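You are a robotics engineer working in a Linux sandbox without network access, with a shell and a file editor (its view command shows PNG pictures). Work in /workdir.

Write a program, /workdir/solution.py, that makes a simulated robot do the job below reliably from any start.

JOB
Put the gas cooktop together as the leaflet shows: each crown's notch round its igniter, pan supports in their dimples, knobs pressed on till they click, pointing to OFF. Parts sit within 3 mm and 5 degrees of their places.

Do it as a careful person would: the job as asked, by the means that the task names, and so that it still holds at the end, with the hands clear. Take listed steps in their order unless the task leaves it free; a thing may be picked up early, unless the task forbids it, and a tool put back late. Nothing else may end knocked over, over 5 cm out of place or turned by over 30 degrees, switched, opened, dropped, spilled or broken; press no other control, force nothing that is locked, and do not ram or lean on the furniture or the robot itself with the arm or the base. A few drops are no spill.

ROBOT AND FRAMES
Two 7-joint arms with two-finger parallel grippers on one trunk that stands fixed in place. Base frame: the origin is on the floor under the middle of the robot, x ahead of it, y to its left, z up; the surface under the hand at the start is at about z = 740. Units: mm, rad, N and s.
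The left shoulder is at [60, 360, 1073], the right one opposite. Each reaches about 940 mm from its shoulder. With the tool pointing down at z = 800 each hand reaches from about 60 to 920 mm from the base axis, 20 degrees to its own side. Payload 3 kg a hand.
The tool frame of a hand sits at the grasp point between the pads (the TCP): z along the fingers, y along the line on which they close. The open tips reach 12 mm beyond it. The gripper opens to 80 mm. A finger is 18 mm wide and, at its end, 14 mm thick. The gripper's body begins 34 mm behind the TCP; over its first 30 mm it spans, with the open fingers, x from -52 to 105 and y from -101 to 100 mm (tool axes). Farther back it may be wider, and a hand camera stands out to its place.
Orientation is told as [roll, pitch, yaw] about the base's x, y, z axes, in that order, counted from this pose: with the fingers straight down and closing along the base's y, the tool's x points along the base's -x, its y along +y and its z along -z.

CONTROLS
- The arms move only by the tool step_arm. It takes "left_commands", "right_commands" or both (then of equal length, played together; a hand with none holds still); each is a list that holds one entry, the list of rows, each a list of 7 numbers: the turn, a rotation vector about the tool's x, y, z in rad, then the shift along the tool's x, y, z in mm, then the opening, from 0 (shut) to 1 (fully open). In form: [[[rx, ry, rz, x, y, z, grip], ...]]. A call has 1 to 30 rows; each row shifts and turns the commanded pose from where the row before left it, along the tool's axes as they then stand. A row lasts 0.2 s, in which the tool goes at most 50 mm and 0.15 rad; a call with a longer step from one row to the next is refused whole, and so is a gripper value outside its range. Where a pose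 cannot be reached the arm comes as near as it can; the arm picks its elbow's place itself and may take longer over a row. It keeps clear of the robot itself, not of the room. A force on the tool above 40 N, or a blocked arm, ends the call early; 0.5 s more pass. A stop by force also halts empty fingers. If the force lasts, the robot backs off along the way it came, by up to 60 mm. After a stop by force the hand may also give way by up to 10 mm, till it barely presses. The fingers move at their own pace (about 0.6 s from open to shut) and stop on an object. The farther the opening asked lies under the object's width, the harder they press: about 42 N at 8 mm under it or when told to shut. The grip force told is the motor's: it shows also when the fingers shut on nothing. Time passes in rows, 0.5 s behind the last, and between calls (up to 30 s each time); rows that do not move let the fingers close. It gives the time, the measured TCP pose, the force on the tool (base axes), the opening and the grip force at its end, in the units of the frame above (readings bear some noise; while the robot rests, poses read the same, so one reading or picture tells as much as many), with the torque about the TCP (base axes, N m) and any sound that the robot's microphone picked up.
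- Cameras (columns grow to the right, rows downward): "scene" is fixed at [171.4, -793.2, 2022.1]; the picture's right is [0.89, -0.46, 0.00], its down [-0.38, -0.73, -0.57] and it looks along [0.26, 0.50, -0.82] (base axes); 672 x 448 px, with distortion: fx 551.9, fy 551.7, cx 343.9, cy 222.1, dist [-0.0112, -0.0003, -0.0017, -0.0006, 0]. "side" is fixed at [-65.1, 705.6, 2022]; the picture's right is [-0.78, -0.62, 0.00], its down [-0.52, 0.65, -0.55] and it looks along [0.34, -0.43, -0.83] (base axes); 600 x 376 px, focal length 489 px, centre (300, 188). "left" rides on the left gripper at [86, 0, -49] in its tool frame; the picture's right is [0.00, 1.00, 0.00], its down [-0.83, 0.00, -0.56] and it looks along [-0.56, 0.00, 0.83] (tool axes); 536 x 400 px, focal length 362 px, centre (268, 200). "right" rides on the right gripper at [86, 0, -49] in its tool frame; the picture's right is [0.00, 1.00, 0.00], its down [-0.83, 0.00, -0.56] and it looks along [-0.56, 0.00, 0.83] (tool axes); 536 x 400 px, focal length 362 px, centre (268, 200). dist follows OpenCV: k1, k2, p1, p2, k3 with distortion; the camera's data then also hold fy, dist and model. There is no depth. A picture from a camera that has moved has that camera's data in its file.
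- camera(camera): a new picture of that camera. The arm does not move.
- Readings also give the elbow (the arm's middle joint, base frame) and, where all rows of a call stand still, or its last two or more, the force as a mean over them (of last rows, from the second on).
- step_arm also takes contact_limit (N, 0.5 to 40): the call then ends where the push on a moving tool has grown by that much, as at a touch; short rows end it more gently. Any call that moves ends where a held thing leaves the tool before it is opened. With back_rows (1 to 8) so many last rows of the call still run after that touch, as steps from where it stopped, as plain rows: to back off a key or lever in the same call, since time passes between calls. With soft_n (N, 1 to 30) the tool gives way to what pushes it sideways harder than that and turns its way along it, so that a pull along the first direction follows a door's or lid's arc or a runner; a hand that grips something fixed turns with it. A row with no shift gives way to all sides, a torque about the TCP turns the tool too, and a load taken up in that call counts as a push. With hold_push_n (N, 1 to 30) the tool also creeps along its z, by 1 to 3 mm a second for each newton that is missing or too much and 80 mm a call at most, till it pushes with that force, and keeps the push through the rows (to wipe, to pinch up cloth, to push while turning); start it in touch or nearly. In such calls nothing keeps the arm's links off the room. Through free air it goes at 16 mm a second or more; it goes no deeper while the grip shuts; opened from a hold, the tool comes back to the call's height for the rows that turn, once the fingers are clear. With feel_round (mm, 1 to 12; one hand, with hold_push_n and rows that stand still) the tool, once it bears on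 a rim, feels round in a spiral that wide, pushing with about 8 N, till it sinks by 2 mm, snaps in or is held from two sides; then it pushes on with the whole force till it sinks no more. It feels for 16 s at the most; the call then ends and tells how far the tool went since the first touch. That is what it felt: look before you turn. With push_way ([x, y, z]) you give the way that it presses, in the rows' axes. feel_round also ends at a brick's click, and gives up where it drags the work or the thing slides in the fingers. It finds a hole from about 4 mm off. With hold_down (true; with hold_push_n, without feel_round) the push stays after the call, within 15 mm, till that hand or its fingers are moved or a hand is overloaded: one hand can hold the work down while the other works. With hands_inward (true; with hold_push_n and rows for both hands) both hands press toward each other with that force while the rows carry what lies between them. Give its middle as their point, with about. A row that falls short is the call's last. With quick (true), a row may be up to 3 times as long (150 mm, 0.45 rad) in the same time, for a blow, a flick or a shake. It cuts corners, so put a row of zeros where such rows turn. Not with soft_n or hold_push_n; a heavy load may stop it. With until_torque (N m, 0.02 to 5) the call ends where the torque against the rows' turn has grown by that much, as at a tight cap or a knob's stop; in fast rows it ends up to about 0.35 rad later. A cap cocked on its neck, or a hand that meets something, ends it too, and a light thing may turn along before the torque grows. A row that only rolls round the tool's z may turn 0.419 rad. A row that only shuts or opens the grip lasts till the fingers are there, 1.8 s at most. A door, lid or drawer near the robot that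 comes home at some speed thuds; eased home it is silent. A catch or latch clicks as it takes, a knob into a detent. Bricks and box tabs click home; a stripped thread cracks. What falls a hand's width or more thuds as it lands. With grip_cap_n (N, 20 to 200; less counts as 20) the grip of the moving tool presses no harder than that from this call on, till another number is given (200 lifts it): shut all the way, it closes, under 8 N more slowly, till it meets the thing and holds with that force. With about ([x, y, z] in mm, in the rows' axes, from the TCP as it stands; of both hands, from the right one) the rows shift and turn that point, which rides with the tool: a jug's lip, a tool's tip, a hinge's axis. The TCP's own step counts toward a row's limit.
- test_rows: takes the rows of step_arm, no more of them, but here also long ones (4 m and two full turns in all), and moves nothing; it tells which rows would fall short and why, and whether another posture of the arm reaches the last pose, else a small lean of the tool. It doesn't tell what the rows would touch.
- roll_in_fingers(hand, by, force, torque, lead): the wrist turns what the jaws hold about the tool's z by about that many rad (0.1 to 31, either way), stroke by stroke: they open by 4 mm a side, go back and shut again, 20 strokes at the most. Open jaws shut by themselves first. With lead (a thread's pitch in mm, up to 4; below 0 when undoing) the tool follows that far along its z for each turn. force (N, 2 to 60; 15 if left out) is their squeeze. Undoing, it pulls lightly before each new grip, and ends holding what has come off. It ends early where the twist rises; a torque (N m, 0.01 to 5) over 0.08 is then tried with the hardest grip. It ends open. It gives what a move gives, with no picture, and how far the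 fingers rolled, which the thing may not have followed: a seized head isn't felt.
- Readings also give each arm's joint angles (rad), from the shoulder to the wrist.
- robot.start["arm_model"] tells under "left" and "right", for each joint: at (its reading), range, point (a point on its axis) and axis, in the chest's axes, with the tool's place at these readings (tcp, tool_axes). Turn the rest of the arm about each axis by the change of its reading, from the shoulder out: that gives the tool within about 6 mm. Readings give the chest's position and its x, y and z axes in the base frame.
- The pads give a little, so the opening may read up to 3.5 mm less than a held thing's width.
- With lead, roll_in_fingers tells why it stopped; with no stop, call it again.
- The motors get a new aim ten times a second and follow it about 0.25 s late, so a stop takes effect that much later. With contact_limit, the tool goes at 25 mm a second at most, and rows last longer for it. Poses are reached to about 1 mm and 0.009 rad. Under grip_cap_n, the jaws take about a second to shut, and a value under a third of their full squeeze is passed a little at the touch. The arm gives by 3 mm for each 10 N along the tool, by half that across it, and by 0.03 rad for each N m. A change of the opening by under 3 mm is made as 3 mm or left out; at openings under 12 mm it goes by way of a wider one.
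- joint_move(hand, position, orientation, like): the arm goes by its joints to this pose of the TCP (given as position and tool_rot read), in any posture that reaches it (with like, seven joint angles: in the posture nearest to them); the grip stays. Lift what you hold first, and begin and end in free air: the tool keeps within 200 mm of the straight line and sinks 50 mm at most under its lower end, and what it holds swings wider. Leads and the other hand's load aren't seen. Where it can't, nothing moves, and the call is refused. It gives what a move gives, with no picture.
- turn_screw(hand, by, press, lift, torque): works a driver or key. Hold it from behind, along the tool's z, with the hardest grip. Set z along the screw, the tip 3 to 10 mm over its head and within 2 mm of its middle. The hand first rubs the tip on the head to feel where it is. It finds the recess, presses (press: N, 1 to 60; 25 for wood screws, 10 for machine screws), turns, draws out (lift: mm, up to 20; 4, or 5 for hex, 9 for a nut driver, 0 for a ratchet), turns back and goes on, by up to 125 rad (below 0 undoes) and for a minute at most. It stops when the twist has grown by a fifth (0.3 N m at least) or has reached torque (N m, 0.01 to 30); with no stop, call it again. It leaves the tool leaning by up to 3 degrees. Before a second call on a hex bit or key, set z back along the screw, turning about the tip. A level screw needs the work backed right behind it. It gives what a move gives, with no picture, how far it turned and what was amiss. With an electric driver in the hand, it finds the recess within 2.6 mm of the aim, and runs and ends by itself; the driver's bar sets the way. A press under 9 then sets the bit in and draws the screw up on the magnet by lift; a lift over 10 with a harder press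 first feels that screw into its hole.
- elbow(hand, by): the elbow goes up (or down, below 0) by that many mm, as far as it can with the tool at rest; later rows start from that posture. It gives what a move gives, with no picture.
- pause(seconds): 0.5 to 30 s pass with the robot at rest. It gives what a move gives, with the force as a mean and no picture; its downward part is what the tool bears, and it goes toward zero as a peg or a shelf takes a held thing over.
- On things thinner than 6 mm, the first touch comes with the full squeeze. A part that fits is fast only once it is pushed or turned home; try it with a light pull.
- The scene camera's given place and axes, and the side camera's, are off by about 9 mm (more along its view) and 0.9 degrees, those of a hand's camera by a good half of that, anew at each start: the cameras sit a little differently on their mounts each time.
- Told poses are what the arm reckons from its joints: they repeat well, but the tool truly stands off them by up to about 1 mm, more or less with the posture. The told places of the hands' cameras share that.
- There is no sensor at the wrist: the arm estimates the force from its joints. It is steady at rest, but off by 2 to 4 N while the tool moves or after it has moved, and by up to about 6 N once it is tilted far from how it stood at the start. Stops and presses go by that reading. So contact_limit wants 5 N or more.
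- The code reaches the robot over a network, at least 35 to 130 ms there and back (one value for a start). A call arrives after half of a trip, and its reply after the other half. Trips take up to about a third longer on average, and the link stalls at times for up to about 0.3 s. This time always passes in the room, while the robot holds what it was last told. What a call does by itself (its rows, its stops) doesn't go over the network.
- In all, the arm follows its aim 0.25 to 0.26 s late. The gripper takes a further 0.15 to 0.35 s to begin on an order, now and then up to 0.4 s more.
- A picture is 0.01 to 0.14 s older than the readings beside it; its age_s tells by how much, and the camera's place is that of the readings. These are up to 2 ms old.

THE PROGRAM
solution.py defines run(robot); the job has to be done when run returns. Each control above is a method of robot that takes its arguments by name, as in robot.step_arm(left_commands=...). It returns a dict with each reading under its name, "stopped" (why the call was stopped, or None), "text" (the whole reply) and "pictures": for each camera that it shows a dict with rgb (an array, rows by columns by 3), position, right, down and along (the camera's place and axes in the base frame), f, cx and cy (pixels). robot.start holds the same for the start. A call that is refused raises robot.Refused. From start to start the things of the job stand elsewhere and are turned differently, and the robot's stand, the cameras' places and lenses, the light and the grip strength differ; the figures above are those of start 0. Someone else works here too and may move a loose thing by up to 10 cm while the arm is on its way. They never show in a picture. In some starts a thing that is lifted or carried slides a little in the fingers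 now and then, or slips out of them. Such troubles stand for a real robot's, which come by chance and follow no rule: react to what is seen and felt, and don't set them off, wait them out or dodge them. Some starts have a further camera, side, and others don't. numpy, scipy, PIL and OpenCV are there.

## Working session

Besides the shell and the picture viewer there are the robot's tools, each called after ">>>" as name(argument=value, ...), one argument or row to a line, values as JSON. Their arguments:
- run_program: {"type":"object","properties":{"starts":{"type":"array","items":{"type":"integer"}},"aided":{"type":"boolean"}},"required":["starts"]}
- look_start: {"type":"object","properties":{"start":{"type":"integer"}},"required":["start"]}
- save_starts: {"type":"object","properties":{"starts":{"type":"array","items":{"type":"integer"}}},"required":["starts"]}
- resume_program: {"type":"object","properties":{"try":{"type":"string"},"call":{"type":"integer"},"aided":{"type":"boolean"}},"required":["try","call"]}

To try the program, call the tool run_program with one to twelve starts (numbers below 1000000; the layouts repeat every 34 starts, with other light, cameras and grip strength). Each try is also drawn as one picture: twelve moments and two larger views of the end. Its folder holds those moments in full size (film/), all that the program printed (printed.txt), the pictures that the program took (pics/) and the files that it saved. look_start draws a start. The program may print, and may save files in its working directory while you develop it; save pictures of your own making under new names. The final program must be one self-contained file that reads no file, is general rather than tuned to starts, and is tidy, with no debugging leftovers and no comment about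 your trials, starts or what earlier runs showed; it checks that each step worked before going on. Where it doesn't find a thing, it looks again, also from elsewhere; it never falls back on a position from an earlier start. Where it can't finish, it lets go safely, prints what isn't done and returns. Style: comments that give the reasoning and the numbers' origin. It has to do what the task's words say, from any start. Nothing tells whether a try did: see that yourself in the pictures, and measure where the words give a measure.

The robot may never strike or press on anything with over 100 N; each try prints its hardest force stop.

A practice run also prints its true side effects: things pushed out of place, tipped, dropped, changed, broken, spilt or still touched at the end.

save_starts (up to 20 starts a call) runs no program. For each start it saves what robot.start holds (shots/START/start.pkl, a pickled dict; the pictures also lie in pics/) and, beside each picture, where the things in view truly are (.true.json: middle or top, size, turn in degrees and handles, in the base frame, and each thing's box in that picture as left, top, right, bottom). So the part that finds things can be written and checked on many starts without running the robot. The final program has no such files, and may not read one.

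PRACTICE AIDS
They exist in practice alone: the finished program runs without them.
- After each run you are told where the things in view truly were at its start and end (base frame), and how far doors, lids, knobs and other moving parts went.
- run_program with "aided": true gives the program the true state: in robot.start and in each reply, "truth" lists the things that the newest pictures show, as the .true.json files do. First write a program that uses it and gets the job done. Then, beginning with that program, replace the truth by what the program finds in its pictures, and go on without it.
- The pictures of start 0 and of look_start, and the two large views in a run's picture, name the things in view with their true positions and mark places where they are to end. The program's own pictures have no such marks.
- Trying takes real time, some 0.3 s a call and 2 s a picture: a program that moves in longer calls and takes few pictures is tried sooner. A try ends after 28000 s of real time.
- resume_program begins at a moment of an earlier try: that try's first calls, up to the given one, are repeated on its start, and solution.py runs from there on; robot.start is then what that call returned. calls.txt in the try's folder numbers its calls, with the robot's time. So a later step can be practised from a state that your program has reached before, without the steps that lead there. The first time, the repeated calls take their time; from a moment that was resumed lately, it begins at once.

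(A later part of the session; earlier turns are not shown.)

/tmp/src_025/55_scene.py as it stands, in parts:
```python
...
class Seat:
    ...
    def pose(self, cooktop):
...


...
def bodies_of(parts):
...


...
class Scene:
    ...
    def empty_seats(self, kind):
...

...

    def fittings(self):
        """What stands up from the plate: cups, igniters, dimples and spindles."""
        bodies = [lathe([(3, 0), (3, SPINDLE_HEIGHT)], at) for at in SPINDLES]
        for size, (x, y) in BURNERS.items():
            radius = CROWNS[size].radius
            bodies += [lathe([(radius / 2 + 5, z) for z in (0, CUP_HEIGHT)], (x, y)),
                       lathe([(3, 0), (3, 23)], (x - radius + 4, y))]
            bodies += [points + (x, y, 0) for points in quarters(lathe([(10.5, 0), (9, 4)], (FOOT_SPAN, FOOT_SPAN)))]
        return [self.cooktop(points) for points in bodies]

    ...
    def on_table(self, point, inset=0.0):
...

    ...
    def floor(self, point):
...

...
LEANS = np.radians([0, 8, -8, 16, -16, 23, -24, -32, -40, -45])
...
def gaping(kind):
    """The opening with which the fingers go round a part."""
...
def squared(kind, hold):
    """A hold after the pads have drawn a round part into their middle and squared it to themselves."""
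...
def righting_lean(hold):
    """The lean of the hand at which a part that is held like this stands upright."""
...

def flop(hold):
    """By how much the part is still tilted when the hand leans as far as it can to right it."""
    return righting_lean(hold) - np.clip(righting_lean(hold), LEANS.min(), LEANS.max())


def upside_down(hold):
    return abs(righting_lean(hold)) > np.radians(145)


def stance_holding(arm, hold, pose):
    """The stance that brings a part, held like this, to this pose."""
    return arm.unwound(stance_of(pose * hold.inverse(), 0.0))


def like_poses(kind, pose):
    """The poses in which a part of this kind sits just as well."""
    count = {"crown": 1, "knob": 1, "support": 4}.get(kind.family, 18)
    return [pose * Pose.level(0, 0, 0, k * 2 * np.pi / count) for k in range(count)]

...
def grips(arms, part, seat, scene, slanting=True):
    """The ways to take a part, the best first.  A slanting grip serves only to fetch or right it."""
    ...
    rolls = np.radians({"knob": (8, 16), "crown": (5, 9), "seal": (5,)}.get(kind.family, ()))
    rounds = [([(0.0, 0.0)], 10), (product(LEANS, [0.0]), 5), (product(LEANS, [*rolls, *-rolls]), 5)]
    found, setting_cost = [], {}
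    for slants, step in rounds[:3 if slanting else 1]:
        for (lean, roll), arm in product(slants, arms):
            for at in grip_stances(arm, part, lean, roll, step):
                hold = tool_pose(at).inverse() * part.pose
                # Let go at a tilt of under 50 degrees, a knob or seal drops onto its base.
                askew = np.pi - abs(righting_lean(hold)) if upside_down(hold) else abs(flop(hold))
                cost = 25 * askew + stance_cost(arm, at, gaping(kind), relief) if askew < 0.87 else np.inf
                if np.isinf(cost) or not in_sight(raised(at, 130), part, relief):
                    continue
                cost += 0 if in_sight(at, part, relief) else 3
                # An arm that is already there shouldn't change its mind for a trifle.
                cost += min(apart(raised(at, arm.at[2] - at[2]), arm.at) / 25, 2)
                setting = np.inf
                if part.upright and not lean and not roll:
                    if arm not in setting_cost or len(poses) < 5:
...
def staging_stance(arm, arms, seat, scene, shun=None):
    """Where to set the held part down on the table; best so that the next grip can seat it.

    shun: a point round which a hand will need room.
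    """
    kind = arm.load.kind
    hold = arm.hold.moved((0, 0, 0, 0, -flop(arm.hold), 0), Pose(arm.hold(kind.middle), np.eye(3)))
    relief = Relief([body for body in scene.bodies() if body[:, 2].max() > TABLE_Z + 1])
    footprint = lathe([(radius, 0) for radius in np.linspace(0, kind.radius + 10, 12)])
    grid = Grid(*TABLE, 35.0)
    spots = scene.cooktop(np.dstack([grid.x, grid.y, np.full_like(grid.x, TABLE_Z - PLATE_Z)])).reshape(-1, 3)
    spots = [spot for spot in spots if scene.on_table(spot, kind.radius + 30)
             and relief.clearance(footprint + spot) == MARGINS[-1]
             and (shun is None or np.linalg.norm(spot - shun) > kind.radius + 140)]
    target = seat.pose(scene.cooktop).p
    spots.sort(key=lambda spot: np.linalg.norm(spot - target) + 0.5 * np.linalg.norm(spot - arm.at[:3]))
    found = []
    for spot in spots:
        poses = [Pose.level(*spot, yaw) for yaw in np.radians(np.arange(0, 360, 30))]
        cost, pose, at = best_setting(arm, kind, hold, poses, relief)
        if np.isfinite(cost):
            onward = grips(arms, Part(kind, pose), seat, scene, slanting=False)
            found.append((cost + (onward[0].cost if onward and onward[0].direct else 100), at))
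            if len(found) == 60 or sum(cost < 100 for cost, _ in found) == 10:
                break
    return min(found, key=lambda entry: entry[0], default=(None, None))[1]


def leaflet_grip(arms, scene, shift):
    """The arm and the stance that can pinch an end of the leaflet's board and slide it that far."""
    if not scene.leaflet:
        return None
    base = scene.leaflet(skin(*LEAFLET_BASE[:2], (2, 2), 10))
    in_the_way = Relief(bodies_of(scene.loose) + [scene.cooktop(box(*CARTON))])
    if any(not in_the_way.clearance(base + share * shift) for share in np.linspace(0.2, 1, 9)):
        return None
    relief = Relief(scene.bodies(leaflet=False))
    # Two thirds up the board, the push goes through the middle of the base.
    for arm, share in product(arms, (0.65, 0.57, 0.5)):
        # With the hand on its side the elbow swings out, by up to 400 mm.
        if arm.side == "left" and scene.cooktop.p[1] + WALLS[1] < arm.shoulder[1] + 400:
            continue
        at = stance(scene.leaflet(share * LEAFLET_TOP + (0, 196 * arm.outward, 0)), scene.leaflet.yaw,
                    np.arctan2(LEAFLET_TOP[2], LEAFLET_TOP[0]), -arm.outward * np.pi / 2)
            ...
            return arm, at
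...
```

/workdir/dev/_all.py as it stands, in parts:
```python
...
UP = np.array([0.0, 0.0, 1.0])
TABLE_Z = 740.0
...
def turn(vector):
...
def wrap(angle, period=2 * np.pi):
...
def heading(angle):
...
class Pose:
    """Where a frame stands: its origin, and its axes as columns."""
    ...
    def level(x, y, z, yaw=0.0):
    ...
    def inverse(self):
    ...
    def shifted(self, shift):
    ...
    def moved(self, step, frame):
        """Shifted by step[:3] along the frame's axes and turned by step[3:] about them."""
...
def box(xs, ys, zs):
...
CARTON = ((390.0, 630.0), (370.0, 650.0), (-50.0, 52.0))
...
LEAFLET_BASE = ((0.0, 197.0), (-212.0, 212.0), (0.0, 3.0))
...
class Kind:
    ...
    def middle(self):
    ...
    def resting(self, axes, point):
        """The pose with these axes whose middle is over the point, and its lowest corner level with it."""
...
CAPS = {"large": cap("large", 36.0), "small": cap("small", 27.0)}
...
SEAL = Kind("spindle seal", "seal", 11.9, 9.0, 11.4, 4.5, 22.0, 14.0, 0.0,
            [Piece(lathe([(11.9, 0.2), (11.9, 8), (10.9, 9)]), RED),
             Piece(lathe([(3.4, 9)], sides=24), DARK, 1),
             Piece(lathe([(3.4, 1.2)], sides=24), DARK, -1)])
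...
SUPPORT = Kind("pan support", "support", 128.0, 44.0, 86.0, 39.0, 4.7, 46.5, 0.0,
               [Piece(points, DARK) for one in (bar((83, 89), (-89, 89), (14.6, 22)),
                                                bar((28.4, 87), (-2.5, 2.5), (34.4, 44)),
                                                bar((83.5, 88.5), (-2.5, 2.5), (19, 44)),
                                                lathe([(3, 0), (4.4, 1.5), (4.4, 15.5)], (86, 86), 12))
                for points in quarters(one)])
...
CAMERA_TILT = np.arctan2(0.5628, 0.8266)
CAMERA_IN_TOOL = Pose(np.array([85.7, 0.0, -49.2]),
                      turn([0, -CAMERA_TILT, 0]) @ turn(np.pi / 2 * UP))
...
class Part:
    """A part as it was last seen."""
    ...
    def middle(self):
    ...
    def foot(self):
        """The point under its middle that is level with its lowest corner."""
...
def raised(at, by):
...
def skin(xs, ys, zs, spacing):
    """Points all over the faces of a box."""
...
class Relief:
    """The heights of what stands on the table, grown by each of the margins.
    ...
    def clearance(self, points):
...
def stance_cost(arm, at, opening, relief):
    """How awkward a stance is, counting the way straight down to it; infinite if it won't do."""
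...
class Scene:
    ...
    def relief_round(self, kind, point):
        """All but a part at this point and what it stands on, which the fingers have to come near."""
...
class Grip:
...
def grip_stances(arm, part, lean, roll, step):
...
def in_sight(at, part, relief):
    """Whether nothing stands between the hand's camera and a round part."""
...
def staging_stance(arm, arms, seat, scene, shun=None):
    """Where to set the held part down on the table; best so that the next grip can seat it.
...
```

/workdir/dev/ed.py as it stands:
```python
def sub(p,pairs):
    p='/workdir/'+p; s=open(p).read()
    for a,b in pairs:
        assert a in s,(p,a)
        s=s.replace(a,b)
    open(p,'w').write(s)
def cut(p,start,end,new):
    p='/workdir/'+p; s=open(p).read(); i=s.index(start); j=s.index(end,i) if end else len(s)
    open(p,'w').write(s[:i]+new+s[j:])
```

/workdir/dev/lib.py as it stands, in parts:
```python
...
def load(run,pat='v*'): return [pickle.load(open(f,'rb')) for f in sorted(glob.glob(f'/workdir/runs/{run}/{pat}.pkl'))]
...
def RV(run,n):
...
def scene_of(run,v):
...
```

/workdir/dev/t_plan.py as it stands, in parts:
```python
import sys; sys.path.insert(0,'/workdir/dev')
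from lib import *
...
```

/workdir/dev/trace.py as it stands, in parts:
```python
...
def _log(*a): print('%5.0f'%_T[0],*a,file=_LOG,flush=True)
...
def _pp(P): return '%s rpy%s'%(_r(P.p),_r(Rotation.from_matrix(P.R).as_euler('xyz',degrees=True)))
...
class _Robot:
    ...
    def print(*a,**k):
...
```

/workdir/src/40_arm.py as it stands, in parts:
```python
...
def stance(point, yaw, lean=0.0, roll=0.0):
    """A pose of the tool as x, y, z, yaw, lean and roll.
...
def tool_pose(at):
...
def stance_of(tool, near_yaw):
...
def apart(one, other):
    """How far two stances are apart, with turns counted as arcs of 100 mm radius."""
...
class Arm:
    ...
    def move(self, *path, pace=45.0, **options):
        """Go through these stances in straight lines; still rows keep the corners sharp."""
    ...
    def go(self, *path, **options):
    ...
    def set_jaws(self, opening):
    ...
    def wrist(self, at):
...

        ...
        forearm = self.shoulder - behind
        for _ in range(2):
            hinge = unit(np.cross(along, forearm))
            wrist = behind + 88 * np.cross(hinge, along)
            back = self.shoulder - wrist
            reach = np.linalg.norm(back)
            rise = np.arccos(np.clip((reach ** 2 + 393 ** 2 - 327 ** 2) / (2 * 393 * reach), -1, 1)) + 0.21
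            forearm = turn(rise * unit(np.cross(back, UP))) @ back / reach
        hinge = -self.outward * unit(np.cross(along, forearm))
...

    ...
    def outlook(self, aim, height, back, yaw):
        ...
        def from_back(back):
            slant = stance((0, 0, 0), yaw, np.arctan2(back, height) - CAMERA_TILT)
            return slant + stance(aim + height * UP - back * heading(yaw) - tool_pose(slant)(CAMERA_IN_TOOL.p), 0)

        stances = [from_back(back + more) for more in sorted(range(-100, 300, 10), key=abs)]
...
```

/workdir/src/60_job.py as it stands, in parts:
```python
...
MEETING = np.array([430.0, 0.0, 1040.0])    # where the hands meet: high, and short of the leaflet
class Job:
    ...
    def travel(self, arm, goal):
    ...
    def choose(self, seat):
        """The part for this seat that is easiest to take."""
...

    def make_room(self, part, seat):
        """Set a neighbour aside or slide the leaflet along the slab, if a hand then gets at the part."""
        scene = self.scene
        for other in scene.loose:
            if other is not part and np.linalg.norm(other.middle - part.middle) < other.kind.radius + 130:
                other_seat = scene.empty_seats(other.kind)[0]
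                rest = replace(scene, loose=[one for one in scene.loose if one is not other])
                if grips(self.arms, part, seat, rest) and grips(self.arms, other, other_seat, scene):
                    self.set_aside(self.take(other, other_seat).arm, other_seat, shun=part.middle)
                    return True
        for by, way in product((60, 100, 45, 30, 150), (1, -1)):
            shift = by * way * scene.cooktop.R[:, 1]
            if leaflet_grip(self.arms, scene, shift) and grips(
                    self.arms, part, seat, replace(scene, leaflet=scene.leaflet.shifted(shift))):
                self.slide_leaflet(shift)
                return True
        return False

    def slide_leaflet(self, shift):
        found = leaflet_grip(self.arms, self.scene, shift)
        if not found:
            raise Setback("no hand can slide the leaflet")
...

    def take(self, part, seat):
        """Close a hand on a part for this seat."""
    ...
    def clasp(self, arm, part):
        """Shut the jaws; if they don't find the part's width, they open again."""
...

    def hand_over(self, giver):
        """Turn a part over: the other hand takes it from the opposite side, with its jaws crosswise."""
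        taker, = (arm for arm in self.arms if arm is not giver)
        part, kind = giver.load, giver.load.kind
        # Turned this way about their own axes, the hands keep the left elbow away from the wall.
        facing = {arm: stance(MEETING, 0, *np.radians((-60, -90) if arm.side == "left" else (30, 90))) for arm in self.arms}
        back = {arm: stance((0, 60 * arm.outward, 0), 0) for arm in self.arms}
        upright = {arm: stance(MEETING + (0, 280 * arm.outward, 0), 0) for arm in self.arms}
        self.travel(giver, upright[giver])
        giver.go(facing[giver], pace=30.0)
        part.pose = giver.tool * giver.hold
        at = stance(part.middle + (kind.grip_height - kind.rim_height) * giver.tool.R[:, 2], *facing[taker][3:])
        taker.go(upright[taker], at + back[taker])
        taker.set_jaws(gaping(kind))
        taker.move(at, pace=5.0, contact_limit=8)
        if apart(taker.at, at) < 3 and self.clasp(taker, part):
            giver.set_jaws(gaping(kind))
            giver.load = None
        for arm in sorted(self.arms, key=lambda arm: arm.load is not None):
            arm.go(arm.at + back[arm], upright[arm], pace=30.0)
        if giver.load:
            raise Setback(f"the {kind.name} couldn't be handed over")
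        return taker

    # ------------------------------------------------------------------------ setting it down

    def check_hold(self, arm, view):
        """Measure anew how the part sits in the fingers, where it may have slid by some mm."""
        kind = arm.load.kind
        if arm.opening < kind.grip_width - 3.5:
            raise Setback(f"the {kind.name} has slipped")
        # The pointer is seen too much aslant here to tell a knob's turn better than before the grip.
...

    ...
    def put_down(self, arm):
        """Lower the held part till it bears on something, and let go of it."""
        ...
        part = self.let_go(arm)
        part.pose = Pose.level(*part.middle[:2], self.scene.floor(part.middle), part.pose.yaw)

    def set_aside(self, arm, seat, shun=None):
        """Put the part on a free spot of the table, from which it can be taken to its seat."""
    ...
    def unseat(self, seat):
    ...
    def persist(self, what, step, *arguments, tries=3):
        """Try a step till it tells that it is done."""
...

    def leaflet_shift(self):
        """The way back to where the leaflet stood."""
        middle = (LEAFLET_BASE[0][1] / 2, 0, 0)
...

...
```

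```bash
cd /workdir && cp -r src /tmp/src_027 && cat > /tmp/e1.py <<'E'
import sys; sys.path.insert(0,'/workdir/dev')
from ed import *
sub('src/55_scene.py',[
('''    def fittings(self):
''','''    def without(self, part):
        return replace(self, loose=[other for other in self.loose if other is not part],
                       seats=[replace(seat, part=None) if seat.part is part else seat for seat in self.seats])

    def fittings(self):
'''),
('''def stance_holding(arm, hold, pose):
''','''def lying(kind, spot, yaw, flipped):
    return kind.resting(turn(yaw * UP) @ turn((np.pi * flipped, 0, 0)), spot)


def stance_holding(arm, hold, pose):
'''),
('''    kind = arm.load.kind
    hold = arm.hold.moved((0, 0, 0, 0, -flop(arm.hold), 0), Pose(arm.hold(kind.middle), np.eye(3)))
''','''    kind, hold, flipped = arm.load.kind, arm.hold, upside_down(arm.hold)
    hold = hold.moved((0, 0, 0, 0, -flop(hold), 0), Pose(hold(kind.middle), np.eye(3)))
'''),
('''        poses = [Pose.level(*spot, yaw) for yaw in np.radians(np.arange(0, 360, 30))]
''','''        poses = [lying(kind, spot, yaw, flipped) for yaw in np.radians(np.arange(0, 360, 30))]
'''),
('''            found.append((cost + (onward[0].cost if onward and onward[0].direct else 100), at))
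''','''            found.append((cost + (onward[0].cost if onward and (flipped or onward[0].direct) else 100), at))
'''),
('''def flop(hold):
    """By how much the part is still tilted when the hand leans as far as it can to right it."""
    return righting_lean(hold) - np.clip(righting_lean(hold), LEANS.min(), LEANS.max())


def upside_down(hold):
    return abs(righting_lean(hold)) > np.radians(145)
''','''def upside_down(hold):
    return abs(righting_lean(hold)) > np.radians(145)


def slant(hold):
    """The lean of the hand at which the part is level, with the nearer of its faces down."""
    return wrap(righting_lean(hold) - np.pi * upside_down(hold))


def flop(hold):
    """By how much the part is still tilted when the hand leans as far as it can to level it."""
    return slant(hold) - np.clip(slant(hold), LEANS.min(), LEANS.max())
'''),
('''                askew = np.pi - abs(righting_lean(hold)) if upside_down(hold) else abs(flop(hold))
''','''                askew = abs(slant(hold) if upside_down(hold) else flop(hold))
'''),
('''    base = scene.leaflet(skin(*LEAFLET_BASE[:2], (2, 2), 10))
    in_the_way = Relief(bodies_of(scene.loose) + [scene.cooktop(box(*CARTON))])
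    if any(not in_the_way.clearance(base + share * shift) for share in np.linspace(0.2, 1, 9)):
        return None
''','''    base = scene.leaflet(skin(*LEAFLET_BASE[:2], (2, 2), 10))
    in_the_way = Relief(bodies_of(scene.loose) + [scene.cooktop(box(*CARTON))])
    if not all(scene.on_table(point + shift) for point in scene.leaflet(box(*LEAFLET_BASE))) or any(
            not in_the_way.clearance(base + share * shift) for share in np.linspace(0.3, 1, 15)):
        return None
'''),
])
sub('src/40_arm.py',[
('''            slant = stance((0, 0, 0), yaw, np.arctan2(back, height) - CAMERA_TILT)
            return slant + stance(aim + height * UP - back * heading(yaw) - tool_pose(slant)(CAMERA_IN_TOOL.p), 0)
''','''            aimed = stance((0, 0, 0), yaw, np.arctan2(back, height) - CAMERA_TILT)
            return aimed + stance(aim + height * UP - back * heading(yaw) - tool_pose(aimed)(CAMERA_IN_TOOL.p), 0)
''')])
cut('src/60_job.py','    def make_room(','    def slide_leaflet(','''    def make_room(self, part, seat):
        """Set a neighbour aside or slide the leaflet, if a hand then gets at the part."""
        scene = self.scene
        neighbours = [(other, scene.empty_seats(other.kind)[0]) for other in scene.loose if other is not part]
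        neighbours += [(other.part, other) for other in scene.seats if other.kind is SUPPORT and other.part]
        for other, its_seat in neighbours:
            if (np.linalg.norm(other.middle - part.middle) < other.kind.radius + 130
                    and grips(self.arms, part, seat, scene.without(other)) and grips(self.arms, other, its_seat, scene)):
                if its_seat.part:
                    self.unseat(its_seat)
                self.set_aside(self.take(other, its_seat).arm, its_seat, shun=part.middle)
                return True
        for back, along, way in product((0, 25, 70), (60, 100, 45, 30, 150, 0, 220, 300), (1, -1)):
            shift = scene.cooktop.R @ (back, along * way, 0)
            if leaflet_grip(self.arms, scene, shift) and grips(
                    self.arms, part, seat, replace(scene, leaflet=scene.leaflet.shifted(shift))):
                self.slide_leaflet(shift)
                return True
        return False

''')
cut('src/60_job.py','    def hand_over(','    # ------------------------------------------------------------------------ setting it down','''    def hand_over(self, giver):
        """Turn a part over: the other hand takes it from the opposite side, with its jaws crosswise.

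        Gives the arm that has the part in the end.
        """
        taker, = (arm for arm in self.arms if arm is not giver)
        part, kind = giver.load, giver.load.kind
        # Turned this way about their own axes, the hands keep the left elbow away from the wall.
        facing = {arm: stance(MEETING, 0, *np.radians((-60, -90) if arm.side == "left" else (30, 90))) for arm in self.arms}
        back = {arm: stance((0, 60 * arm.outward, 0), 0) for arm in self.arms}
        upright = {arm: stance(MEETING + (0, 280 * arm.outward, 0), 0) for arm in self.arms}
        self.travel(giver, upright[giver])
        # The giver makes up for a slant in its grip, so that the part faces the taker squarely.
        offer = tool_pose(facing[giver]) * Pose(np.zeros(3), turn((0, slant(giver.hold), 0)))
        giver.go(stance_of(offer, 0.0), pace=30.0)
        part.pose = giver.tool * giver.hold
        at = stance(part.pose(kind.grip_height * UP), *facing[taker][3:])
        taker.go(upright[taker], at + back[taker])
        taker.set_jaws(gaping(kind))
        taker.move(at, pace=5.0, contact_limit=8)
        if apart(taker.at, at) < 3 and self.clasp(taker, part):
            giver.set_jaws(gaping(kind))
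            giver.load = None
        for arm in sorted(self.arms, key=lambda arm: arm.load is not None):
            arm.go(arm.at + back[arm], upright[arm], pace=30.0)
        return giver if giver.load else taker

''')
sub('src/60_job.py',[
('''        kind = arm.load.kind
        height = Part(kind, arm.tool * arm.hold).foot[2] - TABLE_Z
''','''        kind, flipped = arm.load.kind, upside_down(arm.hold)
        height = Part(kind, arm.tool * arm.hold).foot[2] - TABLE_Z
'''),
('''        part.pose = Pose.level(*part.middle[:2], self.scene.floor(part.middle), part.pose.yaw)
''','''        part.pose = lying(kind, np.r_[part.middle[:2], self.scene.floor(part.middle)], part.pose.yaw, flipped)
'''),
('''        for _ in range(2):
            for seat in self.scene.seats:
                if not seat.part and (seat.below is None or seat.below.part):
                    self.persist(seat.name, self.fill, seat, tries=12)
            if self.persist("last look", self.review, tries=1):
                break
''','''        self.assemble()
'''),
('''    def leaflet_shift(self):
''','''    def assemble(self):
        """Fill the seats in their order, going back to any that has had to be emptied again."""
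        given_up = set()
        for _ in range(2 * len(self.scene.seats)):
            seat = next((seat for seat in self.scene.seats if not seat.part and seat not in given_up
                         and (seat.below is None or seat.below.part)), None)
            if seat is None:
                if self.persist("last look", self.review, tries=1):
                    return
            elif not self.persist(seat.name, self.fill, seat, tries=15):
                given_up.add(seat)

    def leaflet_shift(self):
'''),
])
E
python /tmp/e1.py && python - <<'E'
import sys; sys.path.insert(0,'/workdir/dev')
from t_plan import *
# check the sign of the offer
for lean in (16,-24):
    at=stance((500,0,754),0.3,np.radians(lean)); pose=lying(CAPS['small'],np.array([500,0,740.]),1.0,True)
    hold=squared(CAPS['small'],tool_pose(at).inverse()*pose)
    for side in ((-60,-90),(30,90)):
        f=stance(MEETING,0,*np.radians(side)); offer=tool_pose(f)*Pose(np.zeros(3),turn((0,slant(hold),0)))
        print(lean,np.degrees(slant(hold)),(offer*hold).R[:,2]*100,np.degrees(stance_of(offer,0.)[3:]))
v=RV('027_start129',80); sc=scene_of('027_start129',v); arms=[Arm(Rb,'right'),Arm(Rb,'left')]
for a in arms: a.at=stance((330,480*a.outward,900),0)
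part=Part(SEAL,lying(SEAL,np.array([687,-131.6,740]),0,True)); sc.loose=[p for p in sc.loose if p.kind is not SEAL]+[part]; seat=sc.empty_seats(SEAL)[0]
t=time.time()
for back, along, way in product((0, 25, 70), (60, 100, 45, 30, 150, 0, 220, 300), (1, -1)):
    shift = sc.cooktop.R @ (back, along * way, 0); g=leaflet_grip(arms, sc, shift)
    print(back,along*way,g and g[0].side, g and [round(x.cost) for x in grips(arms, part, seat, replace(sc, leaflet=sc.leaflet.shifted(shift)))[:1]],end=' | ')
print(time.time()-t)
E
```

```text
16 16.00000000000002 [-26. -85.  46.] [ -30.  -56. -116.]
16 16.00000000000002 [-46.  85. -26.] [18. 29. 81.]
-24 -23.999999999999982 [ 37. -67. -64.] [ 42. -52. -55.]
-24 -23.999999999999982 [64. 67. 37.] [-27.  27. 103.]
0 60 None None | 0 -60 right [] | 0 100 None None | 0 -100 right [] | 0 45 None None | 0 -45 right [] | 0 30 right [] | 0 -30 right [] | 0 150 None None | 0 -150 None None | 0 0 right [] | 0 0 right [] | 0 220 None None | 0 -220 None None | 0 300 None None | 0 -300 None None | 25 60 None None | 25 -60 right [16] | 25 100 None None | 25 -100 None None | 25 45 right [18] | 25 -45 right [16] | 25 30 right [16] | 25 -30 right [16] | 25 150 None None | 25 -150 None None | 25 0 right [16] | 25 0 right [16] | 25 220 None None | 25 -220 None None | 25 300 None None | 25 -300 None None | 70 60 None None | 70 -60 None None | 70 100 None None | 70 -100 None None | 70 45 None None | 70 -45 None None | 70 30 None None | 70 -30 None None | 70 150 None None | 70 -150 None None | 70 0 None None | 70 0 None None | 70 220 None None | 70 -220 None None | 70 300 None None | 70 -300 None None | 27.33127760887146
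```

```bash
cd /workdir && python - <<'E'
import sys; sys.path.insert(0,'/workdir/dev')
from ed import *
sub('src/60_job.py',[('turn((0, slant(giver.hold), 0))','turn((0, -slant(giver.hold), 0))'),
('''        for back, along, way in product((0, 25, 70), (60, 100, 45, 30, 150, 0, 220, 300), (1, -1)):
            shift = scene.cooktop.R @ (back, along * way, 0)
''','''        for back, along in product((0, 25, 70), (60, -60, 100, -100, 45, -45, 30, -30, 0, 150, -150, 220, -220)):
            shift = scene.cooktop.R @ (back, along, 0)
''')])
E
cat > dev/exp4.py <<'E'
# dev: turn each round part over before it is installed, and then take it with a lean; slide the leaflet back
import random as _rnd
_fill=Job.fill; _DONE=set(); _grips=grips; _LEAN=[None]
def grips(arms,part,seat,scene,slanting=True):
    if _LEAN[0] is not None and slanting and part.pose.R[2,2]<-.9:
        out=[]
        rel=scene.relief_round(part.kind,part.middle)
        for arm in arms:
            for at in grip_stances(arm,part,_LEAN[0],0.0,10):
                c=stance_cost(arm,at,gaping(part.kind),rel)
                if np.isfinite(c) and in_sight(raised(at,130),part,rel): out.append(Grip(c+min(apart(raised(at, arm.at[2] - at[2]), arm.at) / 25, 2),arm,at,False))
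        if out: return sorted(out,key=lambda g:g.cost)
    return _grips(arms,part,seat,scene,slanting)
def fill(self,seat):
    if not _DONE:
        _DONE.add(0); _rnd.seed(int(abs(self.arms[0].robot.start['right_position'][0])*10))
        for sh in ((70,0,0),(70,60,0),(70,-60,0),(25,0,0),(25,60,0),(25,-60,0)):
            if leaflet_grip(self.arms,self.scene,np.array(sh,float)):
                self.slide_leaflet(np.array(sh,float)); break
    if seat.kind is not SUPPORT and not seat.name.startswith('near') and seat not in _DONE:
        _DONE.add(seat); _LEAN[0]=None
        g=self.take(self.choose(seat),seat); k=seat.kind
        arm=self.hand_over(g.arm)
        _log('FLIPPED in hand',arm.side,arm.opening,_pp(arm.hold))
        at=staging_stance(arm,self.arms,seat,self.scene)
        self.travel(arm,raised(at,30)); self.put_down(arm); self.fallen.add(k)
        _LEAN[0]=np.radians(_rnd.choice([16,23,-16,-24,-32])); _log('INJECT lean',np.degrees(_LEAN[0]))
    return _fill(self,seat)
Job.fill=fill
E
python dev/build.py dev/trace.py dev/exp4.py
```

```text
2029 lines
```

>>> run_program(
  starts=[130,131,132,133,134,163],
  aided=true,
)

```text
start 130: the program ran to its end; ended at 429 s after 434 calls; force stops 1, the hardest at 40 N; side effects: none; picture: runs/028_start130/film.png
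truly, at the start (base frame, mm): large burner crown middle [557.0, 397.0, 751.0], turned 163.0 degrees; large burner cap middle [669.0, 551.0, 746.0], turned 159.0 degrees; pan support middle [388.0, 513.0, 762.0], turned -7.0 degrees; spindle seal middle [617.0, -242.0, 744.0], turned 74.0 degrees; small burner crown middle [522.0, -227.0, 751.0], turned -93.0 degrees; small burner cap middle [746.0, -273.0, 746.0], turned -134.0 degrees; pan support middle [421.0, -411.0, 762.0], turned -94.0 degrees; spindle seal middle [635.0, -315.0, 744.0], turned 138.0 degrees; cooktop knob middle [873.0, -303.0, 753.0], turned -32.0 degrees; cooktop knob middle [590.0, -437.0, 753.0], turned 89.0 degrees; leaflet middle [725.0, 103.0, 873.0], turned -90.0 degrees
truly, at the end (base frame, mm): large burner crown middle [457.0, -279.0, 751.0], turned 69.0 degrees; large burner cap middle [669.0, 551.0, 746.0], turned 159.0 degrees; pan support middle [388.0, 513.0, 762.0], turned -7.0 degrees; spindle seal middle [617.0, -242.0, 744.0], turned 74.0 degrees; small burner crown middle [522.0, -227.0, 751.0], turned -93.0 degrees; small burner cap middle [746.0, -273.0, 746.0], turned -134.0 degrees; pan support middle [421.0, -411.0, 762.0], turned -94.0 degrees; spindle seal middle [635.0, -315.0, 744.0], turned 138.0 degrees; cooktop knob middle [873.0, -303.0, 753.0], turned -32.0 degrees; cooktop knob middle [590.0, -437.0, 753.0], turned 89.0 degrees
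n a row can; nothing moved
far seal: row 10 steps farther than a row can; nothing moved
far seal: row 10 steps farther than a row can; nothing moved
near seal: row 10 steps farther than a row can; nothing moved
near seal: row 10 steps farther than a row can; nothing moved
near seal: row 10 steps farther than a row can; nothing moved
near seal: row 10 steps farther than a row can; nothing moved
near seal: row 10 steps farther than a row can; nothing moved
near seal: row 10 steps farther than a row can; nothing moved
near seal: row 10 steps farther than a row can; nothing moved
near seal: row 10 steps farther than a row can; nothing moved
near seal: row 10 steps farther than a row can; nothing moved
near seal: row 10 steps farther than a row can; nothing moved
near seal: row 10 steps farther than a row can; nothing moved
near seal: row 10 steps farther than a row can; nothing moved
near seal: row 10 steps farther than a row can; nothing moved
near seal: row 10 steps farther than a row can; nothing moved
near seal: row 10 steps farther than a row can; nothing moved
last look: row 10 steps farther than a row can; nothing moved
last look: row 10 steps farther than a row can; nothing moved
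last look: row 10 steps farther than a row can; nothing moved
last look: row 10 steps farther than a row can; nothing moved
last look: row 10 steps farther than a row can; nothing moved
last look: row 10 steps farther than a row can; nothing moved
last look: row 10 steps farther than a row can; nothing moved
last look: row 10 steps farther than a row can; nothing moved
last look: row 10 steps farther than a row can; nothing moved
last look: row 10 steps farther than a row can; nothing moved
last look: row 10 steps farther than a row can; nothing moved
last look: row 10 steps farther than a row can; nothing moved
last look: row 10 steps farther than a row can; nothing moved
last look: row 10 steps farther than a row can; nothing moved
last look: row 10 steps farther than a row can; nothing moved
last look: row 10 steps farther than a row can; nothing moved
leaflet: row 10 steps farther than a row can; nothing moved
leaflet: row 10 steps farther than a row can; nothing moved
leaflet: row 10 steps farther than a row can; nothing moved
Not done: large crown, small crown, large cap, small cap, pan support over the large burner, pan support over the small burner, far seal, near seal, far knob, near knob, the leaflet isn't back in its place
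time 429 real 333 cpu 27 calls 355 pics 23

start 131: the program ran to its end; ended at 755 s after 597 calls; force stops 0; side effects: none; picture: runs/028_start131/film.png
truly, at the start (base frame, mm): large burner crown middle [724.0, 433.0, 751.0], turned -48.0 degrees; large burner cap middle [890.0, 578.0, 746.0], turned 117.0 degrees; pan support middle [510.0, 485.0, 762.0], turned 129.0 degrees; spindle seal middle [760.0, -222.0, 744.0], turned 57.0 degrees; small burner crown middle [842.0, -227.0, 751.0], turned -146.0 degrees; small burner cap middle [837.0, -388.0, 746.0], turned -36.0 degrees; pan support middle [527.0, -413.0, 762.0], turned 3.0 degrees; spindle seal middle [930.0, -216.0, 744.0], turned -71.0 degrees; cooktop knob middle [843.0, -302.0, 753.0], turned 10.0 degrees; cooktop knob middle [676.0, -286.0, 753.0], turned 135.0 degrees; leaflet middle [931.0, 140.0, 873.0], turned -75.0 degrees
truly, at the end (base frame, mm): large burner crown middle [605.0, 211.0, 804.0], turned -89.0 degrees; large burner cap middle [605.0, 210.0, 816.0], turned 176.0 degrees; pan support middle [510.0, 485.0, 762.0], turned 129.0 degrees; spindle seal middle [760.0, -222.0, 744.0], turned 57.0 degrees; small burner crown middle [606.0, 15.0, 804.0], turned -90.0 degrees; small burner cap middle [424.0, 279.0, 766.0], turned -38.0 degrees; pan support middle [527.0, -413.0, 762.0], turned 3.0 degrees; spindle seal middle [930.0, -216.0, 744.0], turned -71.0 degrees; cooktop knob middle [843.0, -302.0, 753.0], turned 10.0 degrees; cooktop knob middle [676.0, -286.0, 753.0], turned 135.0 degrees
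moved
far seal: row 10 steps farther than a row can; nothing moved
far seal: row 10 steps farther than a row can; nothing moved
far seal: row 10 steps farther than a row can; nothing moved
far seal: row 10 steps farther than a row can; nothing moved
far seal: row 10 steps farther than a row can; nothing moved
far seal: row 10 steps farther than a row can; nothing moved
near seal: row 10 steps farther than a row can; nothing moved
near seal: row 10 steps farther than a row can; nothing moved
near seal: row 10 steps farther than a row can; nothing moved
near seal: row 10 steps farther than a row can; nothing moved
near seal: row 10 steps farther than a row can; nothing moved
near seal: row 10 steps farther than a row can; nothing moved
near seal: row 10 steps farther than a row can; nothing moved
near seal: row 10 steps farther than a row can; nothing moved
near seal: row 10 steps farther than a row can; nothing moved
near seal: row 10 steps farther than a row can; nothing moved
near seal: row 10 steps farther than a row can; nothing moved
near seal: row 10 steps farther than a row can; nothing moved
near seal: row 10 steps farther than a row can; nothing moved
near seal: row 10 steps farther than a row can; nothing moved
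near seal: row 10 steps farther than a row can; nothing moved
last look: row 10 steps farther than a row can; nothing moved
last look: row 10 steps farther than a row can; nothing moved
last look: row 10 steps farther than a row can; nothing moved
last look: row 10 steps farther than a row can; nothing moved
last look: row 10 steps farther than a row can; nothing moved
last look: row 10 steps farther than a row can; nothing moved
last look: row 10 steps farther than a row can; nothing moved
last look: row 10 steps farther than a row can; nothing moved
last look: row 10 steps farther than a row can; nothing moved
last look: row 10 steps farther than a row can; nothing moved
last look: row 10 steps farther than a row can; nothing moved
last look: row 10 steps farther than a row can; nothing moved
last look: row 10 steps farther than a row can; nothing moved
leaflet: row 10 steps farther than a row can; nothing moved
leaflet: row 10 steps farther than a row can; nothing moved
leaflet: row 10 steps farther than a row can; nothing moved
Not done: small cap, pan support over the large burner, pan support over the small burner, far seal, near seal, far knob, near knob, the leaflet isn't back in its place
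time 755 real 522 cpu 38 calls 521 pics 45

start 132: the program ran to its end; ended at 1124 s after 739 calls; force stops 0; side effects: none; picture: runs/028_start132/film.png
truly, at the start (base frame, mm): large burner crown middle [713.0, 375.0, 751.0], turned 165.0 degrees; large burner cap middle [561.0, 443.0, 746.0], turned 20.0 degrees; pan support middle [354.0, 539.0, 762.0], turned -15.0 degrees; spindle seal middle [473.0, -254.0, 744.0], turned -43.0 degrees; small burner crown middle [632.0, -470.0, 751.0], turned -82.0 degrees; small burner cap middle [823.0, -323.0, 746.0], turned -65.0 degrees; pan support middle [464.0, -404.0, 762.0], turned -167.0 degrees; spindle seal middle [641.0, -196.0, 744.0], turned -8.0 degrees; cooktop knob middle [570.0, -226.0, 753.0], turned 178.0 degrees; cooktop knob middle [663.0, -281.0, 753.0], turned 103.0 degrees; leaflet middle [739.0, 49.0, 873.0], turned -94.0 degrees
truly, at the end (base frame, mm): large burner crown middle [455.0, 210.0, 804.0], turned -91.0 degrees; large burner cap middle [455.0, 209.0, 816.0], turned 48.0 degrees; pan support middle [456.0, 210.0, 812.0], turned -90.0 degrees; spindle seal middle [510.0, -128.0, 794.0], turned -28.0 degrees; small burner crown middle [455.0, 15.0, 804.0], turned -90.0 degrees; small burner cap middle [455.0, 15.0, 816.0], turned -18.0 degrees; pan support middle [455.0, 16.0, 812.0], turned 0.0 degrees; spindle seal middle [401.0, -128.0, 794.0], turned -50.0 degrees; cooktop knob middle [570.0, -226.0, 753.0], turned 178.0 degrees; cooktop knob middle [448.0, -282.0, 753.0], turned 59.0 degrees
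w 10 steps farther than a row can; nothing moved
far knob: row 10 steps farther than a row can; nothing moved
far knob: row 10 steps farther than a row can; nothing moved
far knob: row 10 steps farther than a row can; nothing moved
far knob: row 10 steps farther than a row can; nothing moved
far knob: row 10 steps farther than a row can; nothing moved
far knob: row 10 steps farther than a row can; nothing moved
far knob: row 9 steps farther than a row can; nothing moved
far knob: row 10 steps farther than a row can; nothing moved
far knob: row 10 steps farther than a row can; nothing moved
far knob: row 10 steps farther than a row can; nothing moved
far knob: row 10 steps farther than a row can; nothing moved
near knob: row 10 steps farther than a row can; nothing moved
near knob: row 10 steps farther than a row can; nothing moved
near knob: row 10 steps farther than a row can; nothing moved
near knob: row 10 steps farther than a row can; nothing moved
near knob: row 10 steps farther than a row can; nothing moved
near knob: row 10 steps farther than a row can; nothing moved
near knob: row 10 steps farther than a row can; nothing moved
near knob: row 10 steps farther than a row can; nothing moved
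near knob: row 10 steps farther than a row can; nothing moved
near knob: row 10 steps farther than a row can; nothing moved
near knob: row 10 steps farther than a row can; nothing moved
near knob: row 10 steps farther than a row can; nothing moved
near knob: row 10 steps farther than a row can; nothing moved
near knob: row 10 steps farther than a row can; nothing moved
near knob: row 10 steps farther than a row can; nothing moved
last look: row 10 steps farther than a row can; nothing moved
last look: row 10 steps farther than a row can; nothing moved
last look: row 10 steps farther than a row can; nothing moved
last look: row 10 steps farther than a row can; nothing moved
last look: row 10 steps farther than a row can; nothing moved
last look: row 10 steps farther than a row can; nothing moved
last look: row 10 steps farther than a row can; nothing moved
last look: row 10 steps farther than a row can; nothing moved
last look: row 10 steps farther than a row can; nothing moved
leaflet: row 10 steps farther than a row can; nothing moved
leaflet: row 10 steps farther than a row can; nothing moved
leaflet: row 10 steps farther than a row can; nothing moved
Not done: far knob, near knob, the leaflet isn't back in its place
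time 1124 real 803 cpu 100 calls 697 pics 102

start 133: the program ran to its end; ended at 408 s after 441 calls; force stops 0; side effects: none; picture: runs/028_start133/film.png
truly, at the start (base frame, mm): large burner crown middle [562.0, 381.0, 751.0], turned -63.0 degrees; large burner cap middle [539.0, 580.0, 746.0], turned -21.0 degrees; pan support middle [376.0, 483.0, 762.0], turned -96.0 degrees; spindle seal middle [732.0, -224.0, 744.0], turned -44.0 degrees; small burner crown middle [626.0, -251.0, 751.0], turned -156.0 degrees; small burner cap middle [528.0, -433.0, 746.0], turned 80.0 degrees; pan support middle [361.0, -361.0, 762.0], turned -100.0 degrees; spindle seal middle [759.0, -377.0, 744.0], turned -76.0 degrees; cooktop knob middle [734.0, -457.0, 753.0], turned 129.0 degrees; cooktop knob middle [513.0, -317.0, 753.0], turned -47.0 degrees; leaflet middle [783.0, 105.0, 873.0], turned -78.0 degrees
truly, at the end (base frame, mm): large burner crown middle [438.0, -267.0, 765.0], turned -118.0 degrees; large burner cap middle [539.0, 580.0, 746.0], turned -21.0 degrees; pan support middle [376.0, 483.0, 762.0], turned -96.0 degrees; spindle seal middle [732.0, -224.0, 744.0], turned -44.0 degrees; small burner crown middle [626.0, -251.0, 751.0], turned -156.0 degrees; small burner cap middle [528.0, -433.0, 746.0], turned 80.0 degrees; pan support middle [361.0, -361.0, 762.0], turned -100.0 degrees; spindle seal middle [759.0, -377.0, 744.0], turned -76.0 degrees; cooktop knob middle [734.0, -457.0, 753.0], turned 129.0 degrees; cooktop knob middle [513.0, -317.0, 753.0], turned -47.0 degrees
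n a row can; nothing moved
far seal: row 10 steps farther than a row can; nothing moved
far seal: row 10 steps farther than a row can; nothing moved
near seal: row 10 steps farther than a row can; nothing moved
near seal: row 10 steps farther than a row can; nothing moved
near seal: row 10 steps farther than a row can; nothing moved
near seal: row 10 steps farther than a row can; nothing moved
near seal: row 10 steps farther than a row can; nothing moved
near seal: row 10 steps farther than a row can; nothing moved
near seal: row 10 steps farther than a row can; nothing moved
near seal: row 10 steps farther than a row can; nothing moved
near seal: row 10 steps farther than a row can; nothing moved
near seal: row 10 steps farther than a row can; nothing moved
near seal: row 10 steps farther than a row can; nothing moved
near seal: row 10 steps farther than a row can; nothing moved
near seal: row 10 steps farther than a row can; nothing moved
near seal: row 10 steps farther than a row can; nothing moved
near seal: row 10 steps farther than a row can; nothing moved
last look: row 10 steps farther than a row can; nothing moved
last look: row 10 steps farther than a row can; nothing moved
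last look: row 10 steps farther than a row can; nothing moved
last look: row 10 steps farther than a row can; nothing moved
last look: row 10 steps farther than a row can; nothing moved
last look: row 10 steps farther than a row can; nothing moved
last look: row 10 steps farther than a row can; nothing moved
last look: row 10 steps farther than a row can; nothing moved
last look: row 10 steps farther than a row can; nothing moved
last look: row 10 steps farther than a row can; nothing moved
last look: row 10 steps farther than a row can; nothing moved
last look: row 10 steps farther than a row can; nothing moved
last look: row 10 steps farther than a row can; nothing moved
last look: row 10 steps farther than a row can; nothing moved
last look: row 10 steps farther than a row can; nothing moved
last look: row 10 steps farther than a row can; nothing moved
leaflet: row 10 steps farther than a row can; nothing moved
leaflet: row 10 steps farther than a row can; nothing moved
leaflet: row 10 steps farther than a row can; nothing moved
Not done: large crown, small crown, large cap, small cap, pan support over the large burner, pan support over the small burner, far seal, near seal, far knob, near knob, the leaflet isn't back in its place
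time 408 real 309 cpu 27 calls 362 pics 24

start 134: the program ran to its end; ended at 402 s after 438 calls; force stops 0; side effects: none; picture: runs/028_start134/film.png
truly, at the start (base frame, mm): large burner crown middle [740.0, 441.0, 751.0], turned -62.0 degrees; large burner cap middle [692.0, 554.0, 746.0], turned -65.0 degrees; pan support middle [458.0, 571.0, 762.0], turned 121.0 degrees; spindle seal middle [635.0, -260.0, 744.0], turned -19.0 degrees; small burner crown middle [584.0, -190.0, 751.0], turned 149.0 degrees; small burner cap middle [786.0, -224.0, 746.0], turned 88.0 degrees; pan support middle [424.0, -292.0, 762.0], turned -96.0 degrees; spindle seal middle [563.0, -404.0, 744.0], turned 93.0 degrees; cooktop knob middle [718.0, -445.0, 753.0], turned 25.0 degrees; cooktop knob middle [626.0, -317.0, 753.0], turned -79.0 degrees; leaflet middle [802.0, 138.0, 873.0], turned -100.0 degrees
truly, at the end (base frame, mm): large burner crown middle [430.0, -295.0, 776.0], turned 79.0 degrees; large burner cap middle [692.0, 554.0, 746.0], turned -65.0 degrees; pan support middle [458.0, 571.0, 762.0], turned 121.0 degrees; spindle seal middle [635.0, -260.0, 744.0], turned -19.0 degrees; small burner crown middle [584.0, -190.0, 751.0], turned 149.0 degrees; small burner cap middle [786.0, -224.0, 746.0], turned 88.0 degrees; pan support middle [424.0, -292.0, 762.0], turned -96.0 degrees; spindle seal middle [563.0, -404.0, 744.0], turned 93.0 degrees; cooktop knob middle [718.0, -445.0, 753.0], turned 25.0 degrees; cooktop knob middle [626.0, -317.0, 753.0], turned -79.0 degrees
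n a row can; nothing moved
far seal: row 10 steps farther than a row can; nothing moved
far seal: row 10 steps farther than a row can; nothing moved
near seal: row 10 steps farther than a row can; nothing moved
near seal: row 10 steps farther than a row can; nothing moved
near seal: row 10 steps farther than a row can; nothing moved
near seal: row 10 steps farther than a row can; nothing moved
near seal: row 10 steps farther than a row can; nothing moved
near seal: row 10 steps farther than a row can; nothing moved
near seal: row 10 steps farther than a row can; nothing moved
near seal: row 10 steps farther than a row can; nothing moved
near seal: row 10 steps farther than a row can; nothing moved
near seal: row 10 steps farther than a row can; nothing moved
near seal: row 10 steps farther than a row can; nothing moved
near seal: row 10 steps farther than a row can; nothing moved
near seal: row 10 steps farther than a row can; nothing moved
near seal: row 10 steps farther than a row can; nothing moved
near seal: row 10 steps farther than a row can; nothing moved
last look: row 10 steps farther than a row can; nothing moved
last look: row 10 steps farther than a row can; nothing moved
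last look: row 10 steps farther than a row can; nothing moved
last look: row 10 steps farther than a row can; nothing moved
last look: row 10 steps farther than a row can; nothing moved
last look: row 10 steps farther than a row can; nothing moved
last look: row 10 steps farther than a row can; nothing moved
last look: row 10 steps farther than a row can; nothing moved
last look: row 10 steps farther than a row can; nothing moved
last look: row 10 steps farther than a row can; nothing moved
last look: row 10 steps farther than a row can; nothing moved
last look: row 10 steps farther than a row can; nothing moved
last look: row 10 steps farther than a row can; nothing moved
last look: row 10 steps farther than a row can; nothing moved
last look: row 10 steps farther than a row can; nothing moved
last look: row 10 steps farther than a row can; nothing moved
leaflet: row 10 steps farther than a row can; nothing moved
leaflet: row 10 steps farther than a row can; nothing moved
leaflet: row 10 steps farther than a row can; nothing moved
Not done: large crown, small crown, large cap, small cap, pan support over the large burner, pan support over the small burner, far seal, near seal, far knob, near knob, the leaflet isn't back in its place
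time 402 real 311 cpu 26 calls 359 pics 24

start 163: the program ran to its end; ended at 459 s after 471 calls; force stops 0; side effects: none; picture: runs/028_start163/film.png
truly, at the start (base frame, mm): large burner crown middle [534.0, 289.0, 751.0], turned -121.0 degrees; large burner cap middle [668.0, 415.0, 746.0], turned -178.0 degrees; pan support middle [370.0, 429.0, 762.0], turned 5.0 degrees; spindle seal middle [714.0, -454.0, 744.0], turned 127.0 degrees; small burner crown middle [691.0, -253.0, 751.0], turned 88.0 degrees; small burner cap middle [693.0, -571.0, 746.0], turned 139.0 degrees; pan support middle [447.0, -545.0, 762.0], turned 84.0 degrees; spindle seal middle [652.0, -126.0, 744.0], turned 51.0 degrees; cooktop knob middle [730.0, -327.0, 753.0], turned 86.0 degrees; cooktop knob middle [507.0, -400.0, 753.0], turned -156.0 degrees; leaflet middle [809.0, 22.0, 873.0], turned -93.0 degrees
truly, at the end (base frame, mm): large burner crown middle [455.0, 110.0, 804.0], turned -90.0 degrees; large burner cap middle [668.0, 415.0, 746.0], turned -178.0 degrees; pan support middle [370.0, 429.0, 762.0], turned 5.0 degrees; spindle seal middle [714.0, -454.0, 744.0], turned 127.0 degrees; small burner crown middle [427.0, 285.0, 751.0], turned -6.0 degrees; small burner cap middle [693.0, -571.0, 746.0], turned 139.0 degrees; pan support middle [447.0, -545.0, 762.0], turned 84.0 degrees; cooktop knob middle [730.0, -327.0, 753.0], turned 86.0 degrees; cooktop knob middle [507.0, -400.0, 753.0], turned -156.0 degrees
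ps farther than a row can; nothing moved
far seal: row 10 steps farther than a row can; nothing moved
far seal: row 10 steps farther than a row can; nothing moved
far seal: row 10 steps farther than a row can; nothing moved
near seal: row 10 steps farther than a row can; nothing moved
near seal: row 10 steps farther than a row can; nothing moved
near seal: row 10 steps farther than a row can; nothing moved
near seal: row 10 steps farther than a row can; nothing moved
near seal: row 10 steps farther than a row can; nothing moved
near seal: row 10 steps farther than a row can; nothing moved
near seal: row 10 steps farther than a row can; nothing moved
near seal: row 10 steps farther than a row can; nothing moved
near seal: row 10 steps farther than a row can; nothing moved
near seal: row 10 steps farther than a row can; nothing moved
near seal: row 10 steps farther than a row can; nothing moved
near seal: row 10 steps farther than a row can; nothing moved
near seal: row 10 steps farther than a row can; nothing moved
near seal: row 10 steps farther than a row can; nothing moved
near seal: row 10 steps farther than a row can; nothing moved
last look: row 10 steps farther than a row can; nothing moved
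last look: row 10 steps farther than a row can; nothing moved
last look: row 10 steps farther than a row can; nothing moved
last look: row 10 steps farther than a row can; nothing moved
last look: row 10 steps farther than a row can; nothing moved
last look: row 10 steps farther than a row can; nothing moved
last look: row 10 steps farther than a row can; nothing moved
last look: row 10 steps farther than a row can; nothing moved
last look: row 10 steps farther than a row can; nothing moved
last look: row 10 steps farther than a row can; nothing moved
last look: row 10 steps farther than a row can; nothing moved
last look: row 10 steps farther than a row can; nothing moved
last look: row 10 steps farther than a row can; nothing moved
last look: row 10 steps farther than a row can; nothing moved
last look: row 10 steps farther than a row can; nothing moved
leaflet: row 10 steps farther than a row can; nothing moved
leaflet: row 10 steps farther than a row can; nothing moved
leaflet: row 10 steps farther than a row can; nothing moved
Not done: small crown, large cap, small cap, pan support over the large burner, pan support over the small burner, far seal, near seal, far knob, near knob, the leaflet isn't back in its place
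time 459 real 345 cpu 34 calls 393 pics 31
```

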